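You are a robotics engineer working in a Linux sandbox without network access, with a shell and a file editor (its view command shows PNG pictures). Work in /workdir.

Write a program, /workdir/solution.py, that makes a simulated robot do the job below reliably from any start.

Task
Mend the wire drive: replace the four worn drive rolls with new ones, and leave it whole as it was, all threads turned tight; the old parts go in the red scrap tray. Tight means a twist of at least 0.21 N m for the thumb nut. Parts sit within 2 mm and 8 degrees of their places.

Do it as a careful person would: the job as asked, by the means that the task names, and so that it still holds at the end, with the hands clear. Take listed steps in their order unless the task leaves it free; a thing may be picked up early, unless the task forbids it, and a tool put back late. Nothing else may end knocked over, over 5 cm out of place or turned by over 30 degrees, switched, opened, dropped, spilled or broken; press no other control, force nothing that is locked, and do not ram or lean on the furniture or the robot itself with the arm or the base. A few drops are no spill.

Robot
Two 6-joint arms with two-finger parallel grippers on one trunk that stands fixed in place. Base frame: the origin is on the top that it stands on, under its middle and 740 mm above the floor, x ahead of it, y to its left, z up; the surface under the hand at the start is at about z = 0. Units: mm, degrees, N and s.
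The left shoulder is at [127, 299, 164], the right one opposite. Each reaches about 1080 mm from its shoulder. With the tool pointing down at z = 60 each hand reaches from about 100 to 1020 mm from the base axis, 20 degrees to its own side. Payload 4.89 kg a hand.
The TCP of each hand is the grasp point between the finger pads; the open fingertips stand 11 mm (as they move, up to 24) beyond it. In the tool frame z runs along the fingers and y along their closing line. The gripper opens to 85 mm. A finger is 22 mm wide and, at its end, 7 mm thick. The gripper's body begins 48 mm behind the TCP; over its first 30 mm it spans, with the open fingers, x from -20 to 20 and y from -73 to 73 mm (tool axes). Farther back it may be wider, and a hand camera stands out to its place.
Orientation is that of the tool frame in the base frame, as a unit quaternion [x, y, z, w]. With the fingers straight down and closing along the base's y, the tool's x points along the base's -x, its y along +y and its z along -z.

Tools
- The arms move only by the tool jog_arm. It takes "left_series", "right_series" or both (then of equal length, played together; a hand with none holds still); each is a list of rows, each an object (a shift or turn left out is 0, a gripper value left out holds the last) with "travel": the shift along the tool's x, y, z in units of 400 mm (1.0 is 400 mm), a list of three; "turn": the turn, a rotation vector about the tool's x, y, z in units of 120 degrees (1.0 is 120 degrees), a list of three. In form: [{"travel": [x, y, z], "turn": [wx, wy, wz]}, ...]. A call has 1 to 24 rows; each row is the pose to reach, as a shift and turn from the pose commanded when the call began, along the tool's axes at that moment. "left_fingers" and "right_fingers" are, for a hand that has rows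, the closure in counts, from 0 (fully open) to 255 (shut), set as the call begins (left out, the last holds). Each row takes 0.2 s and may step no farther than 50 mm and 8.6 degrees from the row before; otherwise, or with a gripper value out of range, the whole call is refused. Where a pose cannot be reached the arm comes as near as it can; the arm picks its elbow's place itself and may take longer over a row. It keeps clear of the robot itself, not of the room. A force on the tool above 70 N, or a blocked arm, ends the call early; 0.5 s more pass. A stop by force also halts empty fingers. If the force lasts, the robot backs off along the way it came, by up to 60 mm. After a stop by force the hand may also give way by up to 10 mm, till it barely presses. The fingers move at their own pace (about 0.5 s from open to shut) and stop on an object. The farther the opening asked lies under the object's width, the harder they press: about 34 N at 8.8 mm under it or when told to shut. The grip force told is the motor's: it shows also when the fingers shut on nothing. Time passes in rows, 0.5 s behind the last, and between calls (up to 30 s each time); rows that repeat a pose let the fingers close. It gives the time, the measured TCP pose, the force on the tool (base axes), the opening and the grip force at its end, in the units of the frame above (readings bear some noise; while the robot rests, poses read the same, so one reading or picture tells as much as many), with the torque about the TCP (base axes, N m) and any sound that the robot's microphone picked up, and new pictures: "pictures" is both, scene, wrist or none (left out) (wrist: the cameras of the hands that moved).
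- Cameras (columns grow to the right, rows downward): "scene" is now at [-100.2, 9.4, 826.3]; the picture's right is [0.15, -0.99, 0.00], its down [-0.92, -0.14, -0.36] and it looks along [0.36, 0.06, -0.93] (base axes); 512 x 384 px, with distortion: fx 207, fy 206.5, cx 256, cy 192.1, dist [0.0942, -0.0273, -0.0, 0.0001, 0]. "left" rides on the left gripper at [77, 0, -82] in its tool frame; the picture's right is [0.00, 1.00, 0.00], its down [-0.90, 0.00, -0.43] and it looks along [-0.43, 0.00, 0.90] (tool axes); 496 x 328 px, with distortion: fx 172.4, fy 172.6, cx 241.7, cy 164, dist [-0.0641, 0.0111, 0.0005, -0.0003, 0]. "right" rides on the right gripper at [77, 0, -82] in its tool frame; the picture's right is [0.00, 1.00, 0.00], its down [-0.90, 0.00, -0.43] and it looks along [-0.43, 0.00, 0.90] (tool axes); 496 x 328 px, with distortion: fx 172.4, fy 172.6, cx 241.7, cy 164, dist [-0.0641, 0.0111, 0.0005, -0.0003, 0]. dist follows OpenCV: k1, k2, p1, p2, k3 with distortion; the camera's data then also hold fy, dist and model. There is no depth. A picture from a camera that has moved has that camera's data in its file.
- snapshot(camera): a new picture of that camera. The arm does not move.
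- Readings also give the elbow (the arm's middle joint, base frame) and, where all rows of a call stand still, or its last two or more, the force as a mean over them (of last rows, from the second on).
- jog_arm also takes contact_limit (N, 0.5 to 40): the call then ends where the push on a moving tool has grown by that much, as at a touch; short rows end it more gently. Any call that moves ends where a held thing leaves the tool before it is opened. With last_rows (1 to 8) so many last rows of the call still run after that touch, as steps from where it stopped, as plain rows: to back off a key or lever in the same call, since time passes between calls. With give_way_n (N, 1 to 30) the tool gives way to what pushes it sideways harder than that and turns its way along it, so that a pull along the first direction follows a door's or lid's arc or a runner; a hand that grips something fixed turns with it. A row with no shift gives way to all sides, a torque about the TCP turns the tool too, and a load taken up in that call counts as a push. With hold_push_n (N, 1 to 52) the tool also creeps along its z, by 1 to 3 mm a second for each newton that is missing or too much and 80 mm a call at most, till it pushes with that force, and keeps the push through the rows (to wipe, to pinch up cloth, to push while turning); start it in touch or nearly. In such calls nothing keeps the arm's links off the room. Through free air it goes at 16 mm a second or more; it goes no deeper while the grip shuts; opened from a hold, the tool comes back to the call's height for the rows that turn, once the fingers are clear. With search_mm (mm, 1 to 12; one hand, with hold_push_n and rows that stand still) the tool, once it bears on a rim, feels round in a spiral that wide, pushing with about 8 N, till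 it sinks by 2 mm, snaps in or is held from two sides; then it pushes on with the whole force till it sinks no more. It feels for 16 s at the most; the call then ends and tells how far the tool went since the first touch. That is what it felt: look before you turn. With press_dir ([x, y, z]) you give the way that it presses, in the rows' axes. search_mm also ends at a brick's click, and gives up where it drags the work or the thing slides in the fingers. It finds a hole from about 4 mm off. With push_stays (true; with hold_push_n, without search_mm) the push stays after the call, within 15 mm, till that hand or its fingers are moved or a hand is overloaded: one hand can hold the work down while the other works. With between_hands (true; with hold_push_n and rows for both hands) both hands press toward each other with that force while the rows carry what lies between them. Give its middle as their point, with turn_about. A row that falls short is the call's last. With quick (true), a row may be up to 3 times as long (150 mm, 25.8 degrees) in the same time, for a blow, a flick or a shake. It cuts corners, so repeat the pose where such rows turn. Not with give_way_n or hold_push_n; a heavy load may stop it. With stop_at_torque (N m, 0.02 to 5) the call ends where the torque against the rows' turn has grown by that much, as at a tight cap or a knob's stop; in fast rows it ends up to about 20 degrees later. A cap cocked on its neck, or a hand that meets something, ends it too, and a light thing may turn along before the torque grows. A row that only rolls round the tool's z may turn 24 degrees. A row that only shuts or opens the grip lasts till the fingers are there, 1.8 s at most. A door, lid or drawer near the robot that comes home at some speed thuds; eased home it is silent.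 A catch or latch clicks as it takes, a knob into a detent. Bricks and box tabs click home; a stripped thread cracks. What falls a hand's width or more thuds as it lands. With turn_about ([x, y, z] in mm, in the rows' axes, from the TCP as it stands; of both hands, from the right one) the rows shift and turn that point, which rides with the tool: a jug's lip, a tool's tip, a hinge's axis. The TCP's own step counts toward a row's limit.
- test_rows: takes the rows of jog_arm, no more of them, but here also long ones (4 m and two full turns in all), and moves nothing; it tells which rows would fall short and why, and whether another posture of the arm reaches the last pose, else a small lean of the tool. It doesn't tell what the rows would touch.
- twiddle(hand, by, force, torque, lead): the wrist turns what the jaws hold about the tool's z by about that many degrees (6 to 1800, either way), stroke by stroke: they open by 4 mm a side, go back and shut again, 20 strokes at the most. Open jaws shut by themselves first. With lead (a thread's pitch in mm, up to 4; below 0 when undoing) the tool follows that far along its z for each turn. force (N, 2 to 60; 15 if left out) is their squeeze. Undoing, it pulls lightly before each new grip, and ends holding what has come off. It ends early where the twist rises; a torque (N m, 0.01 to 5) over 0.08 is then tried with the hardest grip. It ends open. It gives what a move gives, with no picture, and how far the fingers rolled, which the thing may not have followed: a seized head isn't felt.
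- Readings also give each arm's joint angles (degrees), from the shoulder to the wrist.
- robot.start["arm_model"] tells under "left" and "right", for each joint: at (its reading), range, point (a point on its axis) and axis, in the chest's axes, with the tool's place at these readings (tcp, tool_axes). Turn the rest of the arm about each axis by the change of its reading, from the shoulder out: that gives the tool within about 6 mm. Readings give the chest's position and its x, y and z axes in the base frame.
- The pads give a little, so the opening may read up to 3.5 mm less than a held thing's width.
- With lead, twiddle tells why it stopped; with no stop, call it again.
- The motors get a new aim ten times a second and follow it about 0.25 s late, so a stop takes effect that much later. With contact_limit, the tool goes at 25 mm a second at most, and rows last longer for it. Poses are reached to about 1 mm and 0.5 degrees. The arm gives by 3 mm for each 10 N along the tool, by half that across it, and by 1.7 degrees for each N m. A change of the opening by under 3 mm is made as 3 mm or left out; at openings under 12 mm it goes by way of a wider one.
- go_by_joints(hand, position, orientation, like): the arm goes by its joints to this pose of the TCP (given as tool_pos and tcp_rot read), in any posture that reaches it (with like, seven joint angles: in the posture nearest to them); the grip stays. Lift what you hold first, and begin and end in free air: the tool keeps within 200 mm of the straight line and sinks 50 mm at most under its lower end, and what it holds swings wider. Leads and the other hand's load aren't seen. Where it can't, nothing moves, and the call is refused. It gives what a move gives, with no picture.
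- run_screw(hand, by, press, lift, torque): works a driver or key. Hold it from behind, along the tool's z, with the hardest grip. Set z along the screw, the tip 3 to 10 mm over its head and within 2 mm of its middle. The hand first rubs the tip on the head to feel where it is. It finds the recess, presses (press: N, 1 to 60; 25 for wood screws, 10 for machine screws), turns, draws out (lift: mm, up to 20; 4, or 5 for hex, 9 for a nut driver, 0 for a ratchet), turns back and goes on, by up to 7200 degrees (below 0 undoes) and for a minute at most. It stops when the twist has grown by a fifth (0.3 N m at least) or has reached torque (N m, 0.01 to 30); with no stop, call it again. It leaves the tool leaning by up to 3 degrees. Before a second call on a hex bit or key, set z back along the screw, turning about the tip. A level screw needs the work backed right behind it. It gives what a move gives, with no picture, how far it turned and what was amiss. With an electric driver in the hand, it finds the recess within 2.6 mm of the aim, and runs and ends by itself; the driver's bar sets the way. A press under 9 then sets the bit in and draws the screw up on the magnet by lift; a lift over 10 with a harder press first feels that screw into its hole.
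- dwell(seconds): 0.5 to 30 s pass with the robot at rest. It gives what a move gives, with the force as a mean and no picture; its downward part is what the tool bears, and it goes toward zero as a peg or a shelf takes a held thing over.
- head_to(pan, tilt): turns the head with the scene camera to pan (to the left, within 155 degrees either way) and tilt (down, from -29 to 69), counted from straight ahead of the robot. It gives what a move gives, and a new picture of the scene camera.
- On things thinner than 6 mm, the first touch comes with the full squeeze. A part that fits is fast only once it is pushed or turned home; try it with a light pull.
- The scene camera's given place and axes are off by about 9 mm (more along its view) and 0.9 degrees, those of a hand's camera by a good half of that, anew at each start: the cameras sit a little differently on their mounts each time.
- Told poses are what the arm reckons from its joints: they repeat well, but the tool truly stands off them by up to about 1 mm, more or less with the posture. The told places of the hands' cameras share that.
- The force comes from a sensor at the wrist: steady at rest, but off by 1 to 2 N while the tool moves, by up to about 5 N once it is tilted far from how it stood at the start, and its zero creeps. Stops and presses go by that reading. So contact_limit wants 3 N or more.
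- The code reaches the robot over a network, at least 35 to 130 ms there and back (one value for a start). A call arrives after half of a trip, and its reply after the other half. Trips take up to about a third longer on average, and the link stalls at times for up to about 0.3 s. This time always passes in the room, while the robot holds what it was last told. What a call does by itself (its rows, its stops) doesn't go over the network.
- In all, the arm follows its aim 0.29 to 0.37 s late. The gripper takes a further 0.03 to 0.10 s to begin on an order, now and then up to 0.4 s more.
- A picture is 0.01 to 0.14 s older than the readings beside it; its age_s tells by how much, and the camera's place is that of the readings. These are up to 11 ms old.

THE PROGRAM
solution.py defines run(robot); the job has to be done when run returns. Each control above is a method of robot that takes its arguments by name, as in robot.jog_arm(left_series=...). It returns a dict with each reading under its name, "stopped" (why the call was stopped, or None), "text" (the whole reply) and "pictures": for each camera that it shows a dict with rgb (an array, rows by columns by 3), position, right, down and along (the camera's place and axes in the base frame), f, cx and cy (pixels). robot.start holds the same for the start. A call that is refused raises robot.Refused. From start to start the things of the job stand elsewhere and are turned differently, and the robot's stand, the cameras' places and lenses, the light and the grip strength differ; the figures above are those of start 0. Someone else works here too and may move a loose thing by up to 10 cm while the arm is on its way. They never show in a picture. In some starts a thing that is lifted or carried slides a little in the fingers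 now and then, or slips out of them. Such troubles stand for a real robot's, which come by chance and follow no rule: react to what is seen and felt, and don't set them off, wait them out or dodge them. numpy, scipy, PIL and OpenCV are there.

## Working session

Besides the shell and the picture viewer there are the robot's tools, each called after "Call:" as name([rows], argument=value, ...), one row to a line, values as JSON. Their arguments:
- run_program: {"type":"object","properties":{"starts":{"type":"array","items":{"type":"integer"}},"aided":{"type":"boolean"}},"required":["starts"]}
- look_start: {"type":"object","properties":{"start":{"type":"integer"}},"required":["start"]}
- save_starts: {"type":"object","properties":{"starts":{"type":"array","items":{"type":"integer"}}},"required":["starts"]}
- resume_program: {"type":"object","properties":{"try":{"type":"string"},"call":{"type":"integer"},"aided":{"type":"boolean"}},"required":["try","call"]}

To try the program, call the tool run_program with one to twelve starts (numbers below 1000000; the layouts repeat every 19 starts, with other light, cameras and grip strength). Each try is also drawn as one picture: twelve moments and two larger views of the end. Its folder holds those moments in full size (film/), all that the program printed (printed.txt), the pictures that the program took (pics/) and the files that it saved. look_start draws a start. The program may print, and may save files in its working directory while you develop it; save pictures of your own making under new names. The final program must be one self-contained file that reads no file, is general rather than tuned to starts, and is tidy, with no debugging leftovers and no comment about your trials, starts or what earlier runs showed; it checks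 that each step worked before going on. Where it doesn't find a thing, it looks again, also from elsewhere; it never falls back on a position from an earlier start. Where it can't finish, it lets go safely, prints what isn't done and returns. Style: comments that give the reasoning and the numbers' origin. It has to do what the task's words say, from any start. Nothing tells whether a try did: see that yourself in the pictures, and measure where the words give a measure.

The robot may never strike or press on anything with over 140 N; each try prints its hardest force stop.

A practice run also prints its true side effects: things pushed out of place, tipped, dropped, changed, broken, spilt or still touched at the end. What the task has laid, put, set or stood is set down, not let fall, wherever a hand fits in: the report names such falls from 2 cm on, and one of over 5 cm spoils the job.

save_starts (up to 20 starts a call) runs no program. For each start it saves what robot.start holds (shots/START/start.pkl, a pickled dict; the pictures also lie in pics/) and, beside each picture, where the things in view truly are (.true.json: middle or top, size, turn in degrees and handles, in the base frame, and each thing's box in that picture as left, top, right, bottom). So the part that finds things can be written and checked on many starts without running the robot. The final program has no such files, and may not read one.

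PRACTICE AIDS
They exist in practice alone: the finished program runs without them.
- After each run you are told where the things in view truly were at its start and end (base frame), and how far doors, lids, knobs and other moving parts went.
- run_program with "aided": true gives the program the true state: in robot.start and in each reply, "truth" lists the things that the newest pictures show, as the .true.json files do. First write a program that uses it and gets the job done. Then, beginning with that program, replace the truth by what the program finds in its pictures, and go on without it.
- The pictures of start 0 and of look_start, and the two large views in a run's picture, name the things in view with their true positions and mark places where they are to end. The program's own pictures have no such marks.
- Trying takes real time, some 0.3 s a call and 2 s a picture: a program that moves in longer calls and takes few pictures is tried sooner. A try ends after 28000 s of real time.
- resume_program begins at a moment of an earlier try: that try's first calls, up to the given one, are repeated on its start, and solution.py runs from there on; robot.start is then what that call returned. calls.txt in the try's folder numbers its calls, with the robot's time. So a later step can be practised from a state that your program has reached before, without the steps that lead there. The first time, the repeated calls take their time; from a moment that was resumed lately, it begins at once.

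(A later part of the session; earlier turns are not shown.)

```bash
cd /workdir && cat src/a_head.py src/b_see.py
```

```text
"""Mend the wire drive: nuts off, keeper plate off, worn rolls into the tray, new rolls on, plate and nuts back.

One arm works at a time while the other stands aside. Both hand cameras are first calibrated on the keeper plate,
which also places the drive. Every loose part is looked at just before it is gripped, and measured again in the
fingers before it is fitted. A part that slips out is searched for, picked up however it lies and turned upright,
and the step is begun again. Units are mm, degrees, N and N m, in the robot's base frame.

The layers, from the bottom: View (pictures), Hand (one arm), Room (what is where), Matcher (stray parts),
Mover (clear ways), Handler (gripping and setting down), Job (the steps).
"""
from collections import namedtuple
from contextlib import contextmanager, suppress
from functools import cached_property
from itertools import product

import cv2
import numpy as np
from scipy import ndimage
from scipy.optimize import least_squares
from scipy.spatial.transform import Rotation

# The parts, measured in close pictures. width is what the fingers span, rim the height of the side they press on,
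# opening what they open to round it, and period the turn after which a part fits again (0 where any turn will do).
Kind = namedtuple("Kind", "name length width height rim opening period")
NEW = Kind("new roll", 40., 40., 12., 12., 52., 60)
WORN = Kind("worn roll", 40., 40., 12., 12., 52., 0)
NUT = Kind("thumb nut", 29.5, 29.5, 18., 11., 46., 0)
PLATE = Kind("keeper plate", 216., 56., 8., 8., 67., 180)
TRAY = Kind("scrap tray", 170., 130., 30., 30., 0., 180)
UP = np.array([0., 0., 1.])
# A part: the middle of its top face, the bearing of its length or of a corner of its bore, and where that face looks.
Part = namedtuple("Part", "kind top angle normal", defaults=[UP])
# A pose of the hand: see tool_axes.
Pose = namedtuple("Pose", "pos yaw tilt")
# A part in the fingers: its top in the tool's axes, its angle less the yaw, and the tilt that holds it upright.
Held = namedtuple("Held", "kind offset turn tilt")

# The drive, from the plate's middle: along the plate, across it towards the robot, and up from the bench.
PLATE_TOP = 95.
PLATE_SEAT = (0, 0, PLATE_TOP)
NUT_SEATS = [(along, 0, 113.) for along in (-92, 92)]
ROLL_SEATS = [(along, across, 86.) for along in (-38, 38) for across in (20.5, -20.5)]
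SEATS = {NEW: ROLL_SEATS, WORN: ROLL_SEATS, NUT: NUT_SEATS, PLATE: [PLATE_SEAT]}
# Its base, underside, front legs, deck, motor, gears, wire guides, posts, studs, shafts and pins, as spans.
DRIVE_BOXES = [((-124, 124), (-115, 58), 4), ((-106, 106), (-60, 30), 50), ((-106, -94), (30, 48), 50),
               ((94, 106), (30, 48), 50), ((-110, 110), (-60, 52), (48, 60)), ((-112, 32), (-108, -60), 50),
               ((-60, 60), (-43, 48), (50, 74)), ((-124, 124), (-3, 3), (77, 83))]
DRIVE_BOXES += [((along - half, along + half), (across - half, across + half), top)
                for seats, steps in ((NUT_SEATS, ((12, 87), (4, 106))), (ROLL_SEATS, ((9, 86), (3, 94))))
                for along, across, _ in seats for half, top in steps]
PLATE_CORNERS = np.array([[1, -1], [1, 1], [-1, 1], [-1, -1]]) * [PLATE.length / 2, PLATE.width / 2]
# The red ring on a new roll, the pitch of the 8 mm studs (M8), and the height of the tray's floor.
RING_RADII, THREAD_PITCH, TRAY_FLOOR = (13.25, 16.25), 1.25, 4.
# The leaflet is an A3 sheet that leans back behind the drive.
LEAFLET_LENGTH, LEAFLET_SLOPE, LEAFLET_LEAN = 420., 298., 27.

# The arms, from robot.start["arm_model"]: link lengths, and the steps from the wrist to the TCP.
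UPPER_ARM, FOREARM, SHOULDER_Z = 425., 392., 164.
WRIST_ASIDE, WRIST_AHEAD, WRIST_DROP = 134., 100., 242.
# From the gripper's data: the hand camera's offset along the tool's x, and half a finger's width.
CAMERA_ASIDE, FINGER_HALF = 77., 11.
FINGERS_DOWN = np.diag([-1., 1., -1.])
# With the TCP this far over a part's top, the pads cover most of its side and end short of what it lies on.
GRIP_HEIGHT = 13.

# Hue (middle, spread) and saturation (from, to), wide enough for the cameras' casts and for shadows.
COLOURS = {"orange": (20, 10, .72, 1), "red": (0, 12, .4, 1), "wood": (31, 11, .33, .72)}
WOOD = np.array([1.33, 1, .66])


class Trouble(Exception):
    """A step did not work out."""


def unit(angle):
    return np.array([np.cos(np.radians(angle)), np.sin(np.radians(angle))])


def level(angle):
    return np.append(unit(angle), 0.)


def bearing(vector):
    return np.degrees(np.arctan2(vector[1], vector[0]))


def apart(a, b):
    return np.hypot(a[0] - b[0], a[1] - b[1])


def wrap(angle, period=360.):
    return (angle + period / 2) % period - period / 2


def turned(rotvec):
    return cv2.Rodrigues(np.radians(np.asarray(rotvec, float)))[0]


def tool_axes(yaw, tilt=0.):
    """Fingers down, camera looking towards yaw; tilt swings the fingers forward about their closing line."""
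    return turned([0, 0, yaw]) @ turned([0, -tilt, 0]) @ FINGERS_DOWN


def raised(pose, by):
    return pose._replace(pos=pose.pos + by * UP)


def backed(pose, by):
    """The pose drawn back along its fingers."""
    return pose._replace(pos=pose.pos - by * tool_axes(*pose[1:])[:, 2])


def finger_reach(width):
    """How far the fingertips stand beyond the TCP: they swing on 57 mm links, 11 mm when open, 24 at most."""
    return np.sqrt(57. ** 2 - (width / 2 - 5.5) ** 2) - 32.8


def polygon(count, radius):
    return radius * unit(np.arange(count) * 360 / count).T


def circle(centre, radius, count=24):
    return centre + np.column_stack([polygon(count, radius), np.zeros(count)])


def middle(part):
    """The middle of what the fingers take hold of."""
    return part.top - part.normal * part.kind.rim / 2


def lean(part, yaw):
    """The tilt at which a hand with that yaw stands square on a part's top."""
    return bearing([part.normal[2], -part.normal @ level(yaw)])


class View:
    """A picture and its camera. mount corrects the told camera pose: three shifts and three turns in its axes."""

    def __init__(self, picture, mount=np.zeros(6), hand=None):
        self.picture = picture
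        self.rgb = np.array(picture["rgb"], np.float32)
        self.fingers = hand and (hand.pos, hand.axes, hand.width)
        self.remount(mount)
        # In a bright picture red clips first. On wood and on the plate it goes with green over blue, which restores it.
        r, g, b = np.moveaxis(self.rgb, -1, 0)
        r += np.clip((r - 238) / 12, 0, 1) * np.maximum(g * ((g + 25) / (b + 25)) ** .65 - r, 0)
        # The bench serves as the grey card that takes out each camera's colour cast.
        wood = self.mask("wood")
        if wood.mean() > .1:
            cast = np.median(self.rgb[wood], 0)
            self.rgb *= WOOD / cast * cast[1]
        self.wood, self.red = self.mask("wood"), self.mask("red")

    def remount(self, mount):
        # The told axes are rounded, so they are first made square.
        u, _, vt = np.linalg.svd(np.column_stack([self.picture[axis] for axis in ("right", "down", "along")]))
        self.eye = np.array(self.picture["position"]) + u @ vt @ mount[:3]
        self.axes = u @ vt @ turned(mount[3:])

    def pixels(self, points):
        """Columns and rows of points. Those far off the axis, where the lens model folds back, fall outside."""
        p = self.picture
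        x, y, depth = np.moveaxis((points - self.eye) @ self.axes, -1, 0)
        x, y = x / np.maximum(depth, 1.), y / np.maximum(depth, 1.)
        k1, k2, p1, p2, k3 = p.get("dist", np.zeros(5))
        r2 = x * x + y * y
        gain = np.where(r2 < 3.5, 1 + r2 * (k1 + r2 * (k2 + r2 * k3)), 2.)
        return np.stack([(x * gain + 2 * p1 * x * y + p2 * (r2 + 2 * x * x)) * p["f"] + p["cx"],
                         (y * gain + 2 * p2 * x * y + p1 * (r2 + 2 * y * y)) * p.get("fy", p["f"]) + p["cy"]], -1) - .5

    def at_height(self, point, z):
        """The point at height z that is seen in the same place."""
        return point + (self.eye - point) * (z - point[2]) / (self.eye[2] - point[2])

    def holds(self, point, held):
        """Whether the part in the fingers covers a point."""
        pos, axes, _ = self.fingers
        top = pos + axes @ held.offset
        return apart(self.at_height(point, top[2]), top) < held.kind.length / 2 + 10

    def sample(self, image, points):
        """The image's values at points; NaN outside the picture and behind the hand's own fingers."""
        uv = self.pixels(points)
        values = ndimage.map_coordinates(image.astype(np.float32), [uv[..., 1], uv[..., 0]], order=1, cval=np.nan)
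        if self.fingers:
            pos, axes, width = self.fingers
            eye, rays = (self.eye - pos) @ axes, (points - self.eye) @ axes
            for face in (FINGER_HALF, -FINGER_HALF):
                share = (face - eye[0]) / np.minimum(rays[..., 0], -1e-6)
                y, z = eye[1] + share * rays[..., 1], eye[2] + share * rays[..., 2]
                values[(share < 1.05) & (z < finger_reach(width) + 3) & ((abs(y) > width / 2 - 1) | (z < -25))] = np.nan
        return values

    def mean(self, image, points):
        values = self.sample(image, points)
        return np.nansum(values) / max(np.isfinite(values).sum(), 1)

    def plan(self, image, centre, half, step):
        """The image laid flat on the level plane through centre, and the point of each cell."""
        ticks = np.arange(-round(half / step), round(half / step) + 1) * step
        points = np.stack(np.meshgrid(ticks, ticks, [0.], indexing="ij"), -1)[:, :, 0] + centre
        return self.sample(image, points), points

    # The bench's wood has red, green and blue as 1.33 : 1 : 0.66; the colour cues are built round that.
    def orange(self):
        """High on the plate alone, and linear in the colours, so that blur doesn't shift its edges."""
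        r, g, b = np.moveaxis(self.rgb, -1, 0)
        return np.minimum(r - 1.33 * g, 1.5 * (g - b))

    def crimson(self):
        """High on a new roll's red ring; zero on wood and on steel alike."""
        return self.rgb @ [1, -2, 1] / (self.rgb.mean(2) + 20)

    def dark(self):
        """High on nuts and worn rolls. As a logarithm, it has the same edges in shadow as in light."""
        return -np.log(self.rgb[..., 0] + 20)

    @cached_property
    def shades(self):
        """Logarithms of red over green, of green over blue, and of green over that of the wood."""
        r, g, b = np.moveaxis(np.log(cv2.GaussianBlur(self.rgb, (0, 0), .8) + 8), -1, 0)
        return r - g, g - b, g - np.median(g[self.wood] if self.wood.mean() > .1 else g)

    def tint(self):
        """About -0.3 on brass, -0.1 on wood, 0 on steel, 0.15 on rust and 0.2 or more on red paint."""
        return self.shades[0] - self.shades[1]

    def likeness(self, kind):
        """From 0 to 1: how well each pixel has the colour of a part. Each limit lies between that colour and the
        nearest other one on the bench."""
        (red, yellow, light), tint = self.shades, self.tint()
        limits = {PLATE: [(red, .4, .6), (yellow, .35, .6)],
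                  WORN: [(tint, -.03, .06), (tint, .42, .3), (red, .22, .3), (yellow, .03, .09), (light, -.1, -.4)],
                  NUT: [(abs(tint), .17, .09), (abs(red + yellow - .15), .42, .25), (light, -.15, -.6)],
                  NEW: [(abs(yellow), .2, .1), (red, -.2, -.1), (red, .9, .5), (light + red, -.8, -.4)]}[kind]
        return np.clip(np.min([(shade - no) / (yes - no) for shade, no, yes in limits], 0), 0, 1)

    def edges(self):
        """Twice the direction of the edge at each pixel, as a complex number whose size nears 1 on a clear edge."""
        slopes = np.array([np.gradient(shade) for shade in self.shades])
        runs = (slopes[:, 0] - 1j * slopes[:, 1]) ** 2 * np.array([2, 2, 1])[:, None, None]
        return runs.sum(0) / (abs(runs).sum(0) + .1 ** 2)

    def mask(self, colour):
        hue, saturation, value = cv2.split(cv2.cvtColor(cv2.GaussianBlur(self.rgb, (0, 0), .7), cv2.COLOR_RGB2HSV))
        usual, spread, least, most = COLOURS[colour]
        return (abs(wrap(hue - usual)) < spread) & (saturation > least) & (saturation <= most) & (value > 35)


def cells(half, step):
    ticks = np.arange(-int(half / step), int(half / step) + 1) * step
    return np.meshgrid(ticks, ticks, indexing="ij")


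def weigh(values, kernel):
    """The sum under a kernel at each place; cells that aren't seen count as zero."""
    return cv2.filter2D(np.nan_to_num(np.float32(values)), -1, np.float32(kernel), borderType=cv2.BORDER_CONSTANT)


def mean_under(values, kernel):
    """The mean of the seen cells under a kernel at each place; NaN where less than a third of it is seen."""
    seen = weigh(np.isfinite(values), kernel)
    return weigh(values, kernel) / np.where(seen > kernel.sum() / 3, seen, np.nan)


def find_rectangle(view, kind, centre, half):
    """The plate or the tray with its top at the height of centre, or None. Its colour has to fill a band inside the
    outline and to end there. That scores 0.5 to 0.9; printed plates and the red blocks next door stay under 0.35."""
    step = 3.
    values, points = view.plan(view.mask("orange" if kind is PLATE else "red"), centre, half, step)
    x, y = cells(np.hypot(kind.length, kind.width) / 2 + 15, step)
    best, found = .4 if kind is PLATE else .55, None
    for angle in np.arange(0, 180, 5.):
        c, s = unit(angle)
        outside = np.maximum(abs(x * c + y * s) - kind.length / 2, abs(y * c - x * s) - kind.width / 2)
        inner, outer = abs(outside + 9) < 9, abs(outside - 6) < 6
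        score = weigh(values - .5, inner / inner.sum() - outer / outer.sum())
        if score.max() > best:
            best, found = score.max(), Part(kind, points.reshape(-1, 3)[score.argmax()], angle)
    return found


def find_rounds(view, cue, band, surround, least, centre, half):
    """Places where cue is higher in a band of radii than in the surround, by least even on the two weakest sides."""
    step = 2.
    values, points = view.plan(cue, centre, half, step)
    x, y = cells(surround[1], step)
    radius, sector = np.hypot(x, y), bearing([x, y]) // 60 % 6
    inner, outer = ((radius >= low) & (radius <= high) for low, high in (band, surround))
    contrast = np.nan_to_num([mean_under(values, inner & (sector == k)) - mean_under(values, outer & (sector == k))
                              for k in range(6)])
    mean, weak = contrast.mean(0), np.sort(contrast, 0)[:2].mean(0)
    return points[(mean == ndimage.maximum_filter(mean, int(30 / step))) & (weak > least)]


def prism(view, corners, top, axes, height):
    """Points along each side of a prism's silhouette: its lower edge where the camera sees that side."""
    sides = np.roll(corners, -1, 0) - corners
    outward = sides[:, ::-1] * [1, -1]
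    facing = ((((view.eye - top) @ axes)[:2] - corners) * outward).sum(1) > 0
    flat = corners[:, None] + sides[:, None] * np.linspace(.06, .94, 160 // len(corners))[:, None]
    return flat @ axes[:, :2].T + top - height * facing[:, None, None] * axes[:, 2]


def find_edges(view, cue, outline, reach, floor):
    """Where cue drops most steeply within reach pixels of an outline: which points, their pixels, their normals."""
    uv = view.pixels(outline)
    normals = np.gradient(uv, axis=1)[..., ::-1] * [-1, 1]
    normals /= np.linalg.norm(normals, axis=-1, keepdims=True) + 1e-9
    shifts = np.arange(-reach - 2, reach + 2.1, .25)
    probes = uv[:, :, None] + normals[:, :, None] * shifts[:, None]
    profile = ndimage.map_coordinates(cue, [probes[..., 1], probes[..., 0]], order=1, cval=np.nan)
    drop = np.nan_to_num(-4 * ndimage.gaussian_filter1d(profile, 3, order=1, truncate=2.5))
    at = drop[..., 8:-8].argmax(-1) + 8
    before, peak, after = (np.take_along_axis(drop, at[..., None] + k, -1)[..., 0] for k in (-1, 0, 1))
    shift = shifts[at] + .125 * (before - after) / np.minimum(before - 2 * peak + after, -1e-6)
    good = (np.minimum(before, after) > floor) & (peak >= np.maximum(before, after))
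    good &= np.isfinite(view.sample(cue, outline))
    return good, (uv + normals * shift[..., None])[good], normals[good]


def fit_outline(views, cue, outline, guess, spread, reaches, floor):
    """Adjust the numbers in guess, each good to about spread, till outline(view, numbers) lies on the edges of cue.

    Gives the numbers and the share of the outline that has an edge on it. One more unknown takes up that blur
    and sharpening move all edges outwards or inwards alike."""
    cues = [cue(view) for view in views]
    start, spread = np.append(guess, 0.), np.append(spread, .1)
    numbers = start

    def misses(x):
        return np.concatenate([((view.pixels(outline(view, x[:-1]))[good] - uv) * normals).sum(1) + x[-1]
                               for view, (good, uv, normals) in zip(views, edges)])

    def cost(x, scale):
        # Misses of much more than scale are other things' edges and count little.
        miss = misses(x) / scale
        return np.append(np.sign(miss) * np.sqrt(np.log1p(miss ** 2)), (x - start) / spread)

    for reach in reaches:
        edges = [find_edges(view, image, outline(view, numbers[:-1]), reach, floor) for view, image in zip(views, cues)]
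        numbers = least_squares(cost, numbers, args=(reach / 10,), x_scale=spread, ftol=1e-5, max_nfev=40).x
    return numbers[:-1], (abs(misses(numbers)) < .7).sum() / sum(good.size for good, _, _ in edges)


def calibrate(views, drive):
    """The camera's mount and the plate's pose, from views of the keeper plate in its place; or None."""
    plates = [(view, find_rectangle(view, PLATE, drive.top, 180)) for view in views]
    rays = [(view, plate.top - view.eye) for view, plate in plates if plate]
    if len(rays) < 3:
        return None

    def rough(x):
        # The plate's ends may lie outside a picture, so the miss along its length counts little.
        eyes = [(view.eye + view.axes @ x[:3], ray) for view, ray in rays]
        hits = np.array([eye + ray * (PLATE_TOP - eye[2]) / ray[2] for eye, ray in eyes])
        weights = np.column_stack([.15 * unit(drive.angle), unit(drive.angle + 90)])
        return np.append((hits[:, :2] - x[3:]) @ weights, .2 * x[:3])

    def outline(view, x):
        view.remount(x[:6])
        return prism(view, PLATE_CORNERS, np.append(x[6:8], PLATE_TOP), turned([0, 0, x[8]]), PLATE.height)

    guess = least_squares(rough, [0, 0, 0, *drive.top[:2]]).x
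    # A hand camera is off by some 5 mm, more along its view, and 0.5 degrees; the plate's guess is about as good.
    fit, share = fit_outline(views, View.orange, outline, [*guess[:3], 0, 0, 0, *guess[3:], drive.angle],
                             [4, 4, 8, .6, .6, .6, 4, 4, 4], (12, 6, 3, 3), 6)
    dbg("calibrate", fit, round(share, 2), len(rays))  #D
    return (fit[:6], Part(PLATE, np.append(fit[6:8], PLATE_TOP), fit[8])) if share > .45 else None


def find_parts(view, centre, half):
    """The rolls and nuts that lie upright on the bench or in the tray: rounds of their colour with wood or tray
    about them. A new roll is told by its red ring, with steel inside. The bands of radii follow the parts' sizes,
    and each limit is about half of what a part in plain view gives."""
    centre, steel = np.array([*centre[:2], NEW.height]), view.likeness(NEW)
    ring = view.crimson() * (1 - view.likeness(PLATE))
    parts = [Part(NEW, top, hex_angle(view, top, -1))
             for top in find_rounds(view, ring, (12, 17), (20, 27), .045, centre, half)
             if view.mean(steel, circle(top, 11)) > .8 and view.mean(view.wood, circle(top, 32)) > .45]
    for kind, band, surround in (WORN, (12, 18), (26, 32)), (NUT, (5, 12), (24, 30)):
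        for top in find_rounds(view, view.likeness(kind), band, surround, .38, centre, half):
            near, far = (view.mean(view.wood | view.red, circle(top, kind.width / 2 + out)) for out in (4, 12))
            # Steel in the hand's shadow is as dark as a nut, but a roll is wider.
            if near > .15 and far > .45 and all(apart(top, part.top) > 25 for part in parts):
                parts.append(Part(kind, top, 0.))
    return parts


def hex_angle(view, top, sign):
    """The bearing of a corner of a bright (sign 1) or dark (-1) hexagon 17 mm across: the phase of the sixth
    harmonic of the brightness round its edge."""
    rim = np.mean([view.sample(view.rgb[..., 2], circle(top, r, 120)) for r in np.arange(7.5, 10.6, .5)], 0)
    return -np.angle(sign * np.fft.fft(np.nan_to_num(rim))[6], deg=True) / 6


def measure(view, part, yaw=0., loose=False):
    """Fit a part's outline to a close view. Gives the part as it is, or None where it isn't there.

    Only a loose part, one that may have slid between fingers at that yaw, is free in its height and lean."""
    kind = part.kind

    def outline(view, x):
        axes = turned(-x[4] * level(yaw + 90)) @ turned([0, 0, x[3]])
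        if kind is PLATE:
            return prism(view, PLATE_CORNERS, x[:3], axes, PLATE.height)
        if kind is NEW:
            inner, outer = (prism(view, polygon(24, radius), x[:3], axes, 0.) for radius in RING_RADII)
            return np.concatenate([outer, inner[:, ::-1]])
        return prism(view, polygon(24, kind.width / 2), x[:3], axes, kind.rim)

    # The least drop of the cue from one pixel to the next that counts as an edge: some times its grain.
    cue, floor = {PLATE: (View.orange, 4), NEW: (View.crimson, .03)}.get(kind, (View.dark, .04))
    free = 1. if loose and kind in (NEW, PLATE) else 1e-4
    spread = [4, 4, 4 * free, 3 if kind is PLATE else 1e-4, 5 * free]
    fit, share = fit_outline([view], cue, outline, [*part.top, part.angle, lean(part, yaw)], spread,
                             (12, 6, 3, 2) if kind is PLATE else (6, 4, 2, 2), floor)
    dbg("  measure", kind.name, fit, round(share, 2))  #D
    # Most of a plate in the fingers is behind them or outside the picture.
    if share < (.15 if loose and kind is PLATE else .4):
        return None
    angle = hex_angle(view, fit[:3], -1) if kind is NEW else fit[3]
    return Part(kind, fit[:3], angle, -tool_axes(yaw, fit[4])[:, 2])


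def find_leaflet(view, drive):
    """The middle of the leaflet's lower edge, and the way it faces: no wood on the sheet, wood before and beside it."""
    wood = view.mask("wood")
    slope = unit(90 - LEAFLET_LEAN)
    best, score = np.array([drive.top[0] + 230, drive.top[1], 0.]), None
    # A coarse grid of x, y and angle over the bench behind the drive, then a fine one round the best of it.
    for margin, steps, counts in ((15, (12, 14, 5), (11, 20, 5)), (6, (3, 3, 1), (5, 6, 4))):
        end = LEAFLET_LENGTH / 2
        along, rise = np.linspace(margin - end, end - margin, 20), np.linspace(15, 120, 5)
        inside = [(margin * slope[0], y, margin * slope[1]) for y in along]
        outside = [(-margin, y, 0) for y in along]
        for points, y in ((inside, end - margin), (outside, end + margin)):
            points += [(s * slope[0], side * y, s * slope[1]) for s in rise for side in (-1, 1)]
        poses = best + steps * np.array(list(product(*(range(-n, n + 1) for n in counts))))
        x, y, z = np.array(inside + outside).T
        c, s = unit(poses[:, 2:])
        seen = view.sample(wood, np.stack([poses[:, :1] + c * x - s * y, poses[:, 1:2] + s * x + c * y, z + 0 * c], -1))
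        score = np.nan_to_num(seen) @ np.repeat([-1, 1], len(inside)) / len(inside)
        best = poses[score > score.max() - .02].mean(0)
    dbg("leaflet", best, score.max())  #D
    return best if score.max() > .3 else None
```

```bash
cd /workdir && cat src/c_hand.py src/d_room.py
```

```text
class Hand:
    """One arm. It keeps the pose last aimed at, and the commanded pose (origin) that rows count from."""

    def __init__(self, robot, side):
        self.robot, self.side = robot, side
        self.sign = 1 if side == "left" else -1
        self.base = np.array(robot.start["arm_model"][side]["point"][0][:2])
        self.mount = np.zeros(6)
        self.drive = self.held = None
        self.read(robot.start)
        self.sync()

    def read(self, reply):
        self.reply = reply
        self.pos = np.array(reply[self.side + "_tool_pos"])
        self.axes = Rotation.from_quat(reply[self.side + "_tcp_rot"]).as_matrix()
        self.width = reply[self.side + "_grip_width"]
        self.twist = reply[self.side + "_ft_torque"][2]
        joints = reply[self.side + "_joint angles"]
        # The wrist turns almost a full circle, so the joints decide on which lap the yaw is.
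        lap = self.sign * (joints[6] - joints[0])
        self.yaw = lap + wrap(bearing(self.axes[:, 1]) - 90 - lap)
        self.tilt = np.degrees(np.arctan2(-self.axes[2, 0], -self.axes[2, 2]))

    def sync(self):
        """Go on from where the hand is. A tilt under 1.5 degrees is only the arm giving way."""
        self.aim = Pose(self.pos, self.yaw, self.tilt if abs(self.tilt) > 1.5 else 0.)
        self.origin, self.origin_axes, self.readings = self.pos, self.axes, 1

    def rows(self, poses):
        """Poses as jog_arm takes them: from the commanded pose, in its axes, in units of 400 mm and 120 degrees."""
        back, turn, rows = self.origin_axes.T, np.zeros(3), []
        for pos, yaw, tilt in poses:
            # Past half a turn, the rotation vector has to go on the same way round.
            short = Rotation.from_matrix(back @ tool_axes(yaw, tilt)).as_rotvec(degrees=True)
            long = short * (1 - 360 / max(np.linalg.norm(short), 1))
            turn = long if np.linalg.norm(long - turn) + 90 < np.linalg.norm(short - turn) else short
            rows.append({"travel": (back @ (pos - self.origin) / 400).tolist(), "turn": (turn / 120).tolist()})
        return rows

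    def play(self, poses, width=None, **options):
        """Run through poses, 24 to a call. True if the stop asked for in the options ended it."""
        for first in range(0, len(poses), 24):
            some = poses[first:first + 24]
            options[self.side + "_series"] = self.rows(some)
            if width is not None:
                # 255 counts close the 85 mm.
                options[self.side + "_fingers"] = int(round(255 - 3 * width))
            self.read(self.robot.jog_arm(**options))
            why = self.reply["stopped"]
            if why or "out of reach" in self.reply["text"]:
                self.sync()
                if why and "asked" in why:
                    return True
                dbg("STOP", self.pos, self.reply["text"][-900:].replace("\n", " | "))  #D
                raise Trouble(f"the {self.side} arm " + (why or "fell short").split(";")[0])
            self.aim = some[-1]
            self.origin, self.origin_axes = self.aim.pos, tool_axes(*self.aim[1:])
            if self.has_lost_hold():
                raise Trouble(f"the {self.held.kind.name} has left the fingers")
        return False

    def has_lost_hold(self):
        """Empty fingers close by the 10 mm that they are set under the part's width."""
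        return self.held and self.width < self.held.kind.width - 6

    def trim(self):
        """After a stop the commanded pose is known only as well as one reading, and each free move adds another.
        A miss beyond the arm's own 1 mm and 0.5 degrees is no scatter, and is taken whole."""
        self.readings += 1
        if np.linalg.norm(self.pos - self.origin) > 1.3: dbg("  trim", self.readings, self.pos - self.origin, Rotation.from_matrix(self.axes @ self.origin_axes.T).as_rotvec(degrees=True))  #D
        miss, off = self.pos - self.origin, Rotation.from_matrix(self.axes @ self.origin_axes.T).as_rotvec(degrees=True)
        self.origin = self.origin + miss * (1 if np.linalg.norm(miss) > 1.3 else 1 / self.readings)
        self.origin_axes = turned(off * (1 if np.linalg.norm(off) > .5 else 1 / self.readings)) @ self.origin_axes

    def move(self, goal, step=45., **options):
        """Go straight to a pose. Its row is repeated, as the arm follows some 0.3 s late."""
        return self.play(line(self.aim, goal, step) + [goal], **options)

    def fingers(self, width):
        self.play([self.aim], width)

    def reaches(self, way):
        """Whether the robot itself finds that it can go by a way; every sixth row is enough to tell it which."""
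        poses = [pose for a, b in zip([self.aim] + way, way) for pose in line(a, b)[::-6][::-1]][-24:]
        return "fall short" not in self.robot.test_rows(**{self.side + "_series": self.rows(poses)})["text"]

    def twiddle(self, **options):
        self.read(self.robot.twiddle(hand=self.side, **options))
        self.sync()
        dbg("  twiddle", self.pos, self.width, self.reply["stopped"], self.reply["text"][-150:].replace("\n", " | "))  #D
        return self.reply["stopped"] or ""

    def view(self):
        reply = self.robot.snapshot(camera=self.side)
        log(self, reply)  #D
        return View(reply["pictures"][self.side], self.mount, self)

    def posture(self, pose):
        """Heading of the arm's plane, and the leans of upper arm and forearm from upright."""
        wrist = backed(pose, WRIST_DROP).pos
        away, hand = wrist[:2] - self.base, pose.pos - wrist
        ahead = np.sqrt(max(away @ away - WRIST_ASIDE ** 2, 0.))
        heading = bearing(away) + self.sign * bearing([ahead, WRIST_ASIDE])
        wrist = [wrist[2] - SHOULDER_Z, ahead] - WRIST_AHEAD * unit(bearing([hand @ level(heading), -hand[2]]))
        span = np.linalg.norm(wrist)
        cosine = (UPPER_ARM ** 2 + span ** 2 - FOREARM ** 2) / (2 * UPPER_ARM * span)
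        upper = bearing(wrist) - np.degrees(np.arccos(np.clip(cosine, -1, 1)))
        return np.array([heading, upper, bearing(wrist - UPPER_ARM * unit(upper)) % 360])

    def joints(self, posture):
        """Where elbow, wrist and TCP are in a posture."""
        heading, upper, fore = posture
        elbow = UPPER_ARM * unit(upper)
        wrist = elbow + FOREARM * unit(fore)
        points = np.array([[*(self.base + ahead * unit(heading)), SHOULDER_Z + up]
                           for up, ahead in (elbow, wrist, wrist + [-WRIST_DROP, WRIST_AHEAD])])
        points[2, :2] += WRIST_ASIDE * unit(heading - 90 * self.sign)
        return points

    def lapped(self, pose):
        """The same pose with its yaw on the lap that the wrist can take."""
        heading = self.posture(pose)[0]
        return pose._replace(yaw=heading + wrap(pose.yaw - heading))

    def in_range(self, pose, wrist=160.):
        """Neither folded onto its own base, nor stretched straight, nor near the end of the wrist's turn.
        The limits lie a little inside those that test_rows reports."""
        heading, upper, fore = posture = self.posture(pose)
        hanging = self.joints(posture)[2]
        folded = apart(hanging, self.base) < np.interp(hanging[2], [20, 70], [262, 222])
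        folded |= apart(pose.pos, self.base) < 175
        return not folded and fore - upper > 28 and abs(pose.yaw - heading) < wrist

    def body(self, pose, width, held):
        """Balls (x, y, z, radius) that cover the fingers, hand, camera, arm and what is held.
        Their sizes come from the gripper's data and from its outline in the scene camera."""
        half, tip = width / 2, finger_reach(width)
        finger = [(7.5, half + 3.5, tip - 3, 4), (7, half + 4, tip - 13, 5), (5, half + 7, tip - 27, 7),
                  (6, half + 9, tip - 40, 10), (8, half + 20, tip - 53, 12), (6, 38 + half / 2, -70, 14),
                  (6, 38 + half / 2, -90, 14), (0, 20, -66, 20)]
        balls = [(sx * x, sy * y, z, r) for x, y, z, r in finger for sx in (-1, 0, 1) for sy in (-1, 1)]
        balls += [(0, 0, -z, 39) for z in (110, 140, 170, 205, 242, 270)]
        balls += [(CAMERA_ASIDE, 0, -100, 22), (50, 0, -112, 12), (-42, -12, -102, 20), (-42, 12, -102, 20)]
        if held:
            kind, rim = held.kind, polygon(12, held.kind.width / 2)
            if kind is PLATE:
                rim = np.linspace(*PLATE_CORNERS[[[0, 1], [3, 2]]], 12).reshape(-1, 2)
            balls += [(*(held.offset + [x, y, -kind.height] @ tool_axes(0, held.tilt)), 0) for x, y in rim]
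        balls = np.array(balls, float)
        balls[:, :3] = pose.pos + balls[:, :3] @ tool_axes(*pose[1:]).T
        posture = self.posture(pose)
        elbow, wrist, _ = self.joints(posture)
        aside = WRIST_ASIDE * level(posture[0] - 90 * self.sign)
        links = [(elbow, wrist, 45, 10), (wrist, wrist + aside, 58, 4), (elbow, elbow + aside, 62, 3),
                 (wrist + aside, backed(pose, WRIST_DROP).pos, 42, 4)]
        return np.vstack([balls] + [np.linspace([*a, r], [*b, r], count) for a, b, r, count in links])

    def swing(self, posture, yaw):
        """Go to a posture evenly in the joints, so that the elbow never leans out farther than at either end."""
        start = self.posture(self.aim)
        # Five degrees a row keep the hand under the 50 mm that a row may step.
        count = int(max(np.linalg.norm(posture - start) / 5., abs(yaw - self.aim.yaw) / 7)) + 1
        angles = np.linspace([*start, self.aim.yaw], [*posture, yaw], count + 1)[1:]
        stops = [self.aim] + [Pose(self.joints(row[:3])[2], row[3], 0.) for row in angles]
        self.play([pose for a, b in zip(stops, stops[1:]) for pose in line(a, b, 49.)] + stops[-1:])
        self.trim()

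    def ready(self):
        """High over the bench with the fingers down, clear of everything on it."""
        self.swing(np.array([-30. * self.sign, -8., 80.]), 0.)

    def park(self):
        """Stand upright over the base, then turn the shoulder to the back, clear of the other arm and the wall."""
        for heading in (self.posture(self.aim)[0], -90. * self.sign):
            self.swing(np.array([heading, -4., 16.]), heading)

    def unpark(self):
        self.swing(np.array([-30. * self.sign, -4., 16.]), -30. * self.sign)
        self.ready()


def line(start, goal, step=45.):
    """Poses from start to goal within the 50 mm and 8.6 degrees that a row may step."""
    turn = np.hypot(goal.yaw - start.yaw, goal.tilt - start.tilt)
    count = int(max(np.linalg.norm(goal.pos - start.pos) / step, turn / 7)) + 1
    return [Pose(*(a + (b - a) * t for a, b in zip(start, goal))) for t in np.linspace(0, 1, count + 1)[1:]]


# An obstacle: its middle, its axes, its half sizes, and the radius of its upright edges.
Box = namedtuple("Box", "centre axes half rounding")
# The bench within the arms' reach, as a grid of points.
CELL = 5.
BENCH = np.stack(np.meshgrid(np.arange(20, 750, CELL), np.arange(-500, 750, CELL), [0.], indexing="ij"), -1)[:, :, 0]
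# Where it is neither bare nor covered by something known, the next workplace's things stand, up to this high.
FOREIGN_HEIGHT = 55.


def block(xs, ys, zs, origin=(0, 0), angle=0., rounding=0.):
    """A box by its spans in a frame that is shifted and turned. With just a top for zs, it stands on the bench."""
    low, high = np.array([xs, ys, (-20, zs) if np.isscalar(zs) else zs], float).T
    axes = turned([0, 0, angle])
    return Box(axes @ (low + high) / 2 + [*origin[:2], 0], axes, (high - low) / 2, rounding)


def blocks_of(part):
    """A part as obstacles: the tray's four walls, or one box."""
    x, y = part.kind.length / 2, part.kind.width / 2
    if part.kind is TRAY:
        walls = [((-x, 6 - x), (-y, y)), ((x - 6, x), (-y, y)), ((-x, x), (-y, 6 - y)), ((-x, x), (y - 6, y))]
        return [block(xs, ys, part.top[2], part.top, part.angle) for xs, ys in walls]
    zs = part.top[2] - part.kind.height - 4, part.top[2]
    return [block((-x, x), (-y, y), zs, part.top, part.angle, 0 if part.kind is PLATE else x)]


def gaps(points, boxes):
    """How far each point is from the nearest box; below zero inside one."""
    centre, axes, half, rounding = (np.array(column)[:, None] for column in zip(*boxes))
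    out = abs((points - centre) @ axes[:, 0]) - half
    flat = out[..., :2] + rounding[..., None]
    side = np.linalg.norm(np.maximum(flat, 0), axis=-1) + np.minimum(flat.max(-1), 0) - rounding
    far = np.hypot(np.maximum(side, 0), np.maximum(out[..., 2], 0)) + np.minimum(np.maximum(side, out[..., 2]), 0)
    return far.min(0)


def hidden(eye, points, boxes):
    """Which points are behind or inside a box, by more than the 4 mm that the boxes may be too large."""
    centre, axes, half, _ = (np.array(column)[:, None] for column in zip(*boxes))
    start, ray = (eye - centre) @ axes[:, 0], (points - eye) @ axes[:, 0] + 1e-9
    reach = np.maximum(half - 4, 0) / abs(ray)
    enter, leave = (-start / ray - reach).max(-1), (-start / ray + reach).min(-1)
    return (np.maximum(enter, 0) < np.minimum(leave, 1)).any(0)


def read_chart(chart, points):
    return ndimage.map_coordinates(chart, (points[:, :2] - BENCH[0, 0, :2]).T / CELL, order=1)


def spine(kind, angle):
    """Offsets from a part's middle at which discs of its width about cover it."""
    return np.outer(np.unique(np.linspace(-.5, .5, 7) * (kind.length - kind.width)), level(angle))


def placed(part, local):
    """A point given along and across a part, and up from the bench."""
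    return turned([0, 0, part.angle]) @ local + [*part.top[:2], 0]


def within(part, points, margin):
    along, across, _ = abs((points - part.top) @ turned([0, 0, part.angle])).T
    return (along < part.kind.length / 2 + margin) & (across < part.kind.width / 2 + margin)


class Room:
    """Fixed things as boxes, the kind of part on each of the drive's seats, and the loose parts as last seen."""

    def __init__(self, hands):
        self.parts = []
        # For each point of the bench: how far round it all has been seen to be wood, and how far nothing is foreign.
        self.bare = self.familiar = np.zeros(BENCH.shape[:2])
        self.drive = None
        self.fitted = {PLATE_SEAT: PLATE, **dict.fromkeys(NUT_SEATS, NUT), **dict.fromkeys(ROLL_SEATS, WORN)}
        # The scene camera's post, with its foot and beam; each arm's base with its upper arm parked behind it.
        self.fixed = {"post": [block((-50, 50), (-50, 50), 60, rounding=50), block((-60, 75), (-22, 22), 106),
                               block((-120, 40), (-20, 20), 900)]}
        for hand in hands:
            self.fixed[hand] = [block((-76, 76), (-76, 76), 30, hand.base, rounding=76),
                                block((-200, 68), (-68, 68), 900, hand.base, rounding=68)]

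    def place_drive(self, drive):
        self.drive = drive
        self.fixed["drive"] = [block(*spans, drive.top, drive.angle) for spans in DRIVE_BOXES]

    def place_furniture(self, scene, drive):
        """The walls stand where the wood ends. They and the leaflet get 12 mm for the scene camera's error."""
        wood, points = scene.plan(scene.mask("wood"), np.array([*drive.top[:2], 0]), 900, 5.)
        wood = points[ndimage.binary_opening(wood > .5, iterations=4) & (points[..., 0] > 0)]
        far, left = wood[abs(wood[:, 1] - drive.top[1]) < 500, 0].max(), wood[wood[:, 0] < 450, 1].max()
        dbg("walls", far - drive.top[0], left - drive.top[1])  #D
        self.fixed["walls"] = [block((far - 12, 3000), (-3000, 3000), 2000),
                               block((-3000, 3000), (left - 12, 3000), 2000)]
        leaflet = find_leaflet(scene, drive)
        if leaflet is not None:
            # A slab with the sheet as its face, thick enough to take in the strut behind it.
            axes = turned([0, 0, leaflet[2]]) @ turned([0, LEAFLET_LEAN, 0])
            half = np.array([90, LEAFLET_LENGTH / 2, LEAFLET_SLOPE / 2])
            self.fixed["leaflet"] = [Box(axes @ (half * [1, 0, 1]) + [*leaflet[:2], 0], axes, half + 12, 0)]

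    def seated(self):
        return [Part(kind, placed(self.drive, seat), self.drive.angle) for seat, kind in self.fitted.items()]

    def standing(self, hand=None):
        """The boxes of all that isn't loose, but for one hand's own arm."""
        fixed = [boxes for owner, boxes in self.fixed.items() if owner is not hand]
        return sum(fixed + [blocks_of(part) for part in self.seated()], [])

    def boxes(self, hand=None, without=None):
        """All that a hand has to keep clear of."""
        return sum((blocks_of(part) for part in self.parts if part is not without), self.standing(hand))

    def gap(self, balls, hand, without=None):
        """The least room round some balls."""
        foreign = np.hypot(read_chart(self.familiar, balls), np.maximum(balls[:, 2] - FOREIGN_HEIGHT, 0))
        return (np.minimum(gaps(balls[:, :3], self.boxes(hand, without)), foreign) - balls[:, 3]).min()

    def all(self, kind):
        return [part for part in self.parts if part.kind is kind]

    def forget(self, part):
        self.parts = [other for other in self.parts if other is not part]

    def add(self, part):
        """There is one plate and one tray, and no two round parts share a place."""
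        def replaces(other):
            if {part.kind, other.kind} & {PLATE, TRAY}:
                return other.kind is part.kind
            return apart(other.top, part.top) < 24 and abs(other.top[2] - part.top[2]) < 9

        self.parts = [part] + [other for other in self.parts if not replaces(other)]

    def in_tray(self, points, margin=0.):
        return np.any([within(tray, points, margin) for tray in self.all(TRAY)], 0)

    def on_seat(self, points, seat):
        """Whether points are on the axis of a seat, and no farther over or under it than a part on it can be."""
        return np.linalg.norm((points - placed(self.drive, seat)) / [6, 6, 20], axis=-1) < 1

    def open_space(self, points):
        """How far places on the bench are from anything that is known, or that wasn't seen to be wood."""
        return np.minimum(read_chart(self.bare, points), gaps(points * [1, 1, 0], self.boxes()))

    def bare_spots(self, kind, angle, margin, lane):
        """Where a part can lie at an angle, with a margin to other things and a lane round the drive."""
        spots = BENCH[::3, ::3].reshape(-1, 3)
        for shift in spine(kind, angle):
            spare = np.minimum(self.open_space(spots + shift) - margin, gaps(spots + shift, self.fixed["drive"]) - lane)
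            spots = spots[spare > kind.width / 2]
        return [spot for spot in spots if not self.in_tray(spot)]

    def chart(self, view):
        """Add the wood that a view shows. Patches under 55 mm across are taken for loose parts or their shadows."""
        # Seen at more than 54 degrees from above, too much of the bench is behind things.
        steep = np.linalg.norm(BENCH - view.eye, axis=-1) < 1.7 * view.eye[2]
        # Brass has the hue of wood, and so has the blurred edge of anything red.
        wood = view.sample(view.wood & (view.tint() > -.25), BENCH) > .5
        bare = (self.bare > 0) | ndimage.binary_opening(wood & steep, iterations=2)
        foreign = (self.familiar == 0) & ~bare
        foreign[foreign] = (gaps(BENCH[foreign], self.boxes()) > 20) & ~self.in_tray(BENCH[foreign])
        self.bare = CELL * ndimage.distance_transform_edt(np.pad(bare, 1))[1:-1, 1:-1]
        self.familiar = CELL * ndimage.distance_transform_edt(~ndimage.binary_opening(foreign, np.ones((11, 11))))

    def note(self, view, centre, half, held):
        """Take in the parts in a view. One is given up only where bare wood or bare tray shows in its place."""
        wood, red = view.wood, view.red
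        self.parts = [part for part in self.parts
                      if view.mean(wood if part.kind is TRAY else wood | red, circle(part.top, 11)) < .85]
        found = [find_rectangle(view, kind, [*centre[:2], kind.height], half + 60) for kind in (TRAY, PLATE)]
        for part in filter(None, found + find_parts(view, centre, half)):
            # What shows through the drive or the leaflet sits on the one or is printed on the other.
            behind = hidden(view.eye, part.top[None], self.standing())[0]
            if behind or (held and held.kind is part.kind and view.holds(part.top, held)):
                continue
            if part.kind is not TRAY:
                floor = TRAY_FLOOR if self.in_tray(part.top) else 0.
                top = view.at_height(part.top, part.top[2] + floor)
                part = part._replace(top=np.array([*top[:2], floor + part.kind.height]))
            self.add(part)
```

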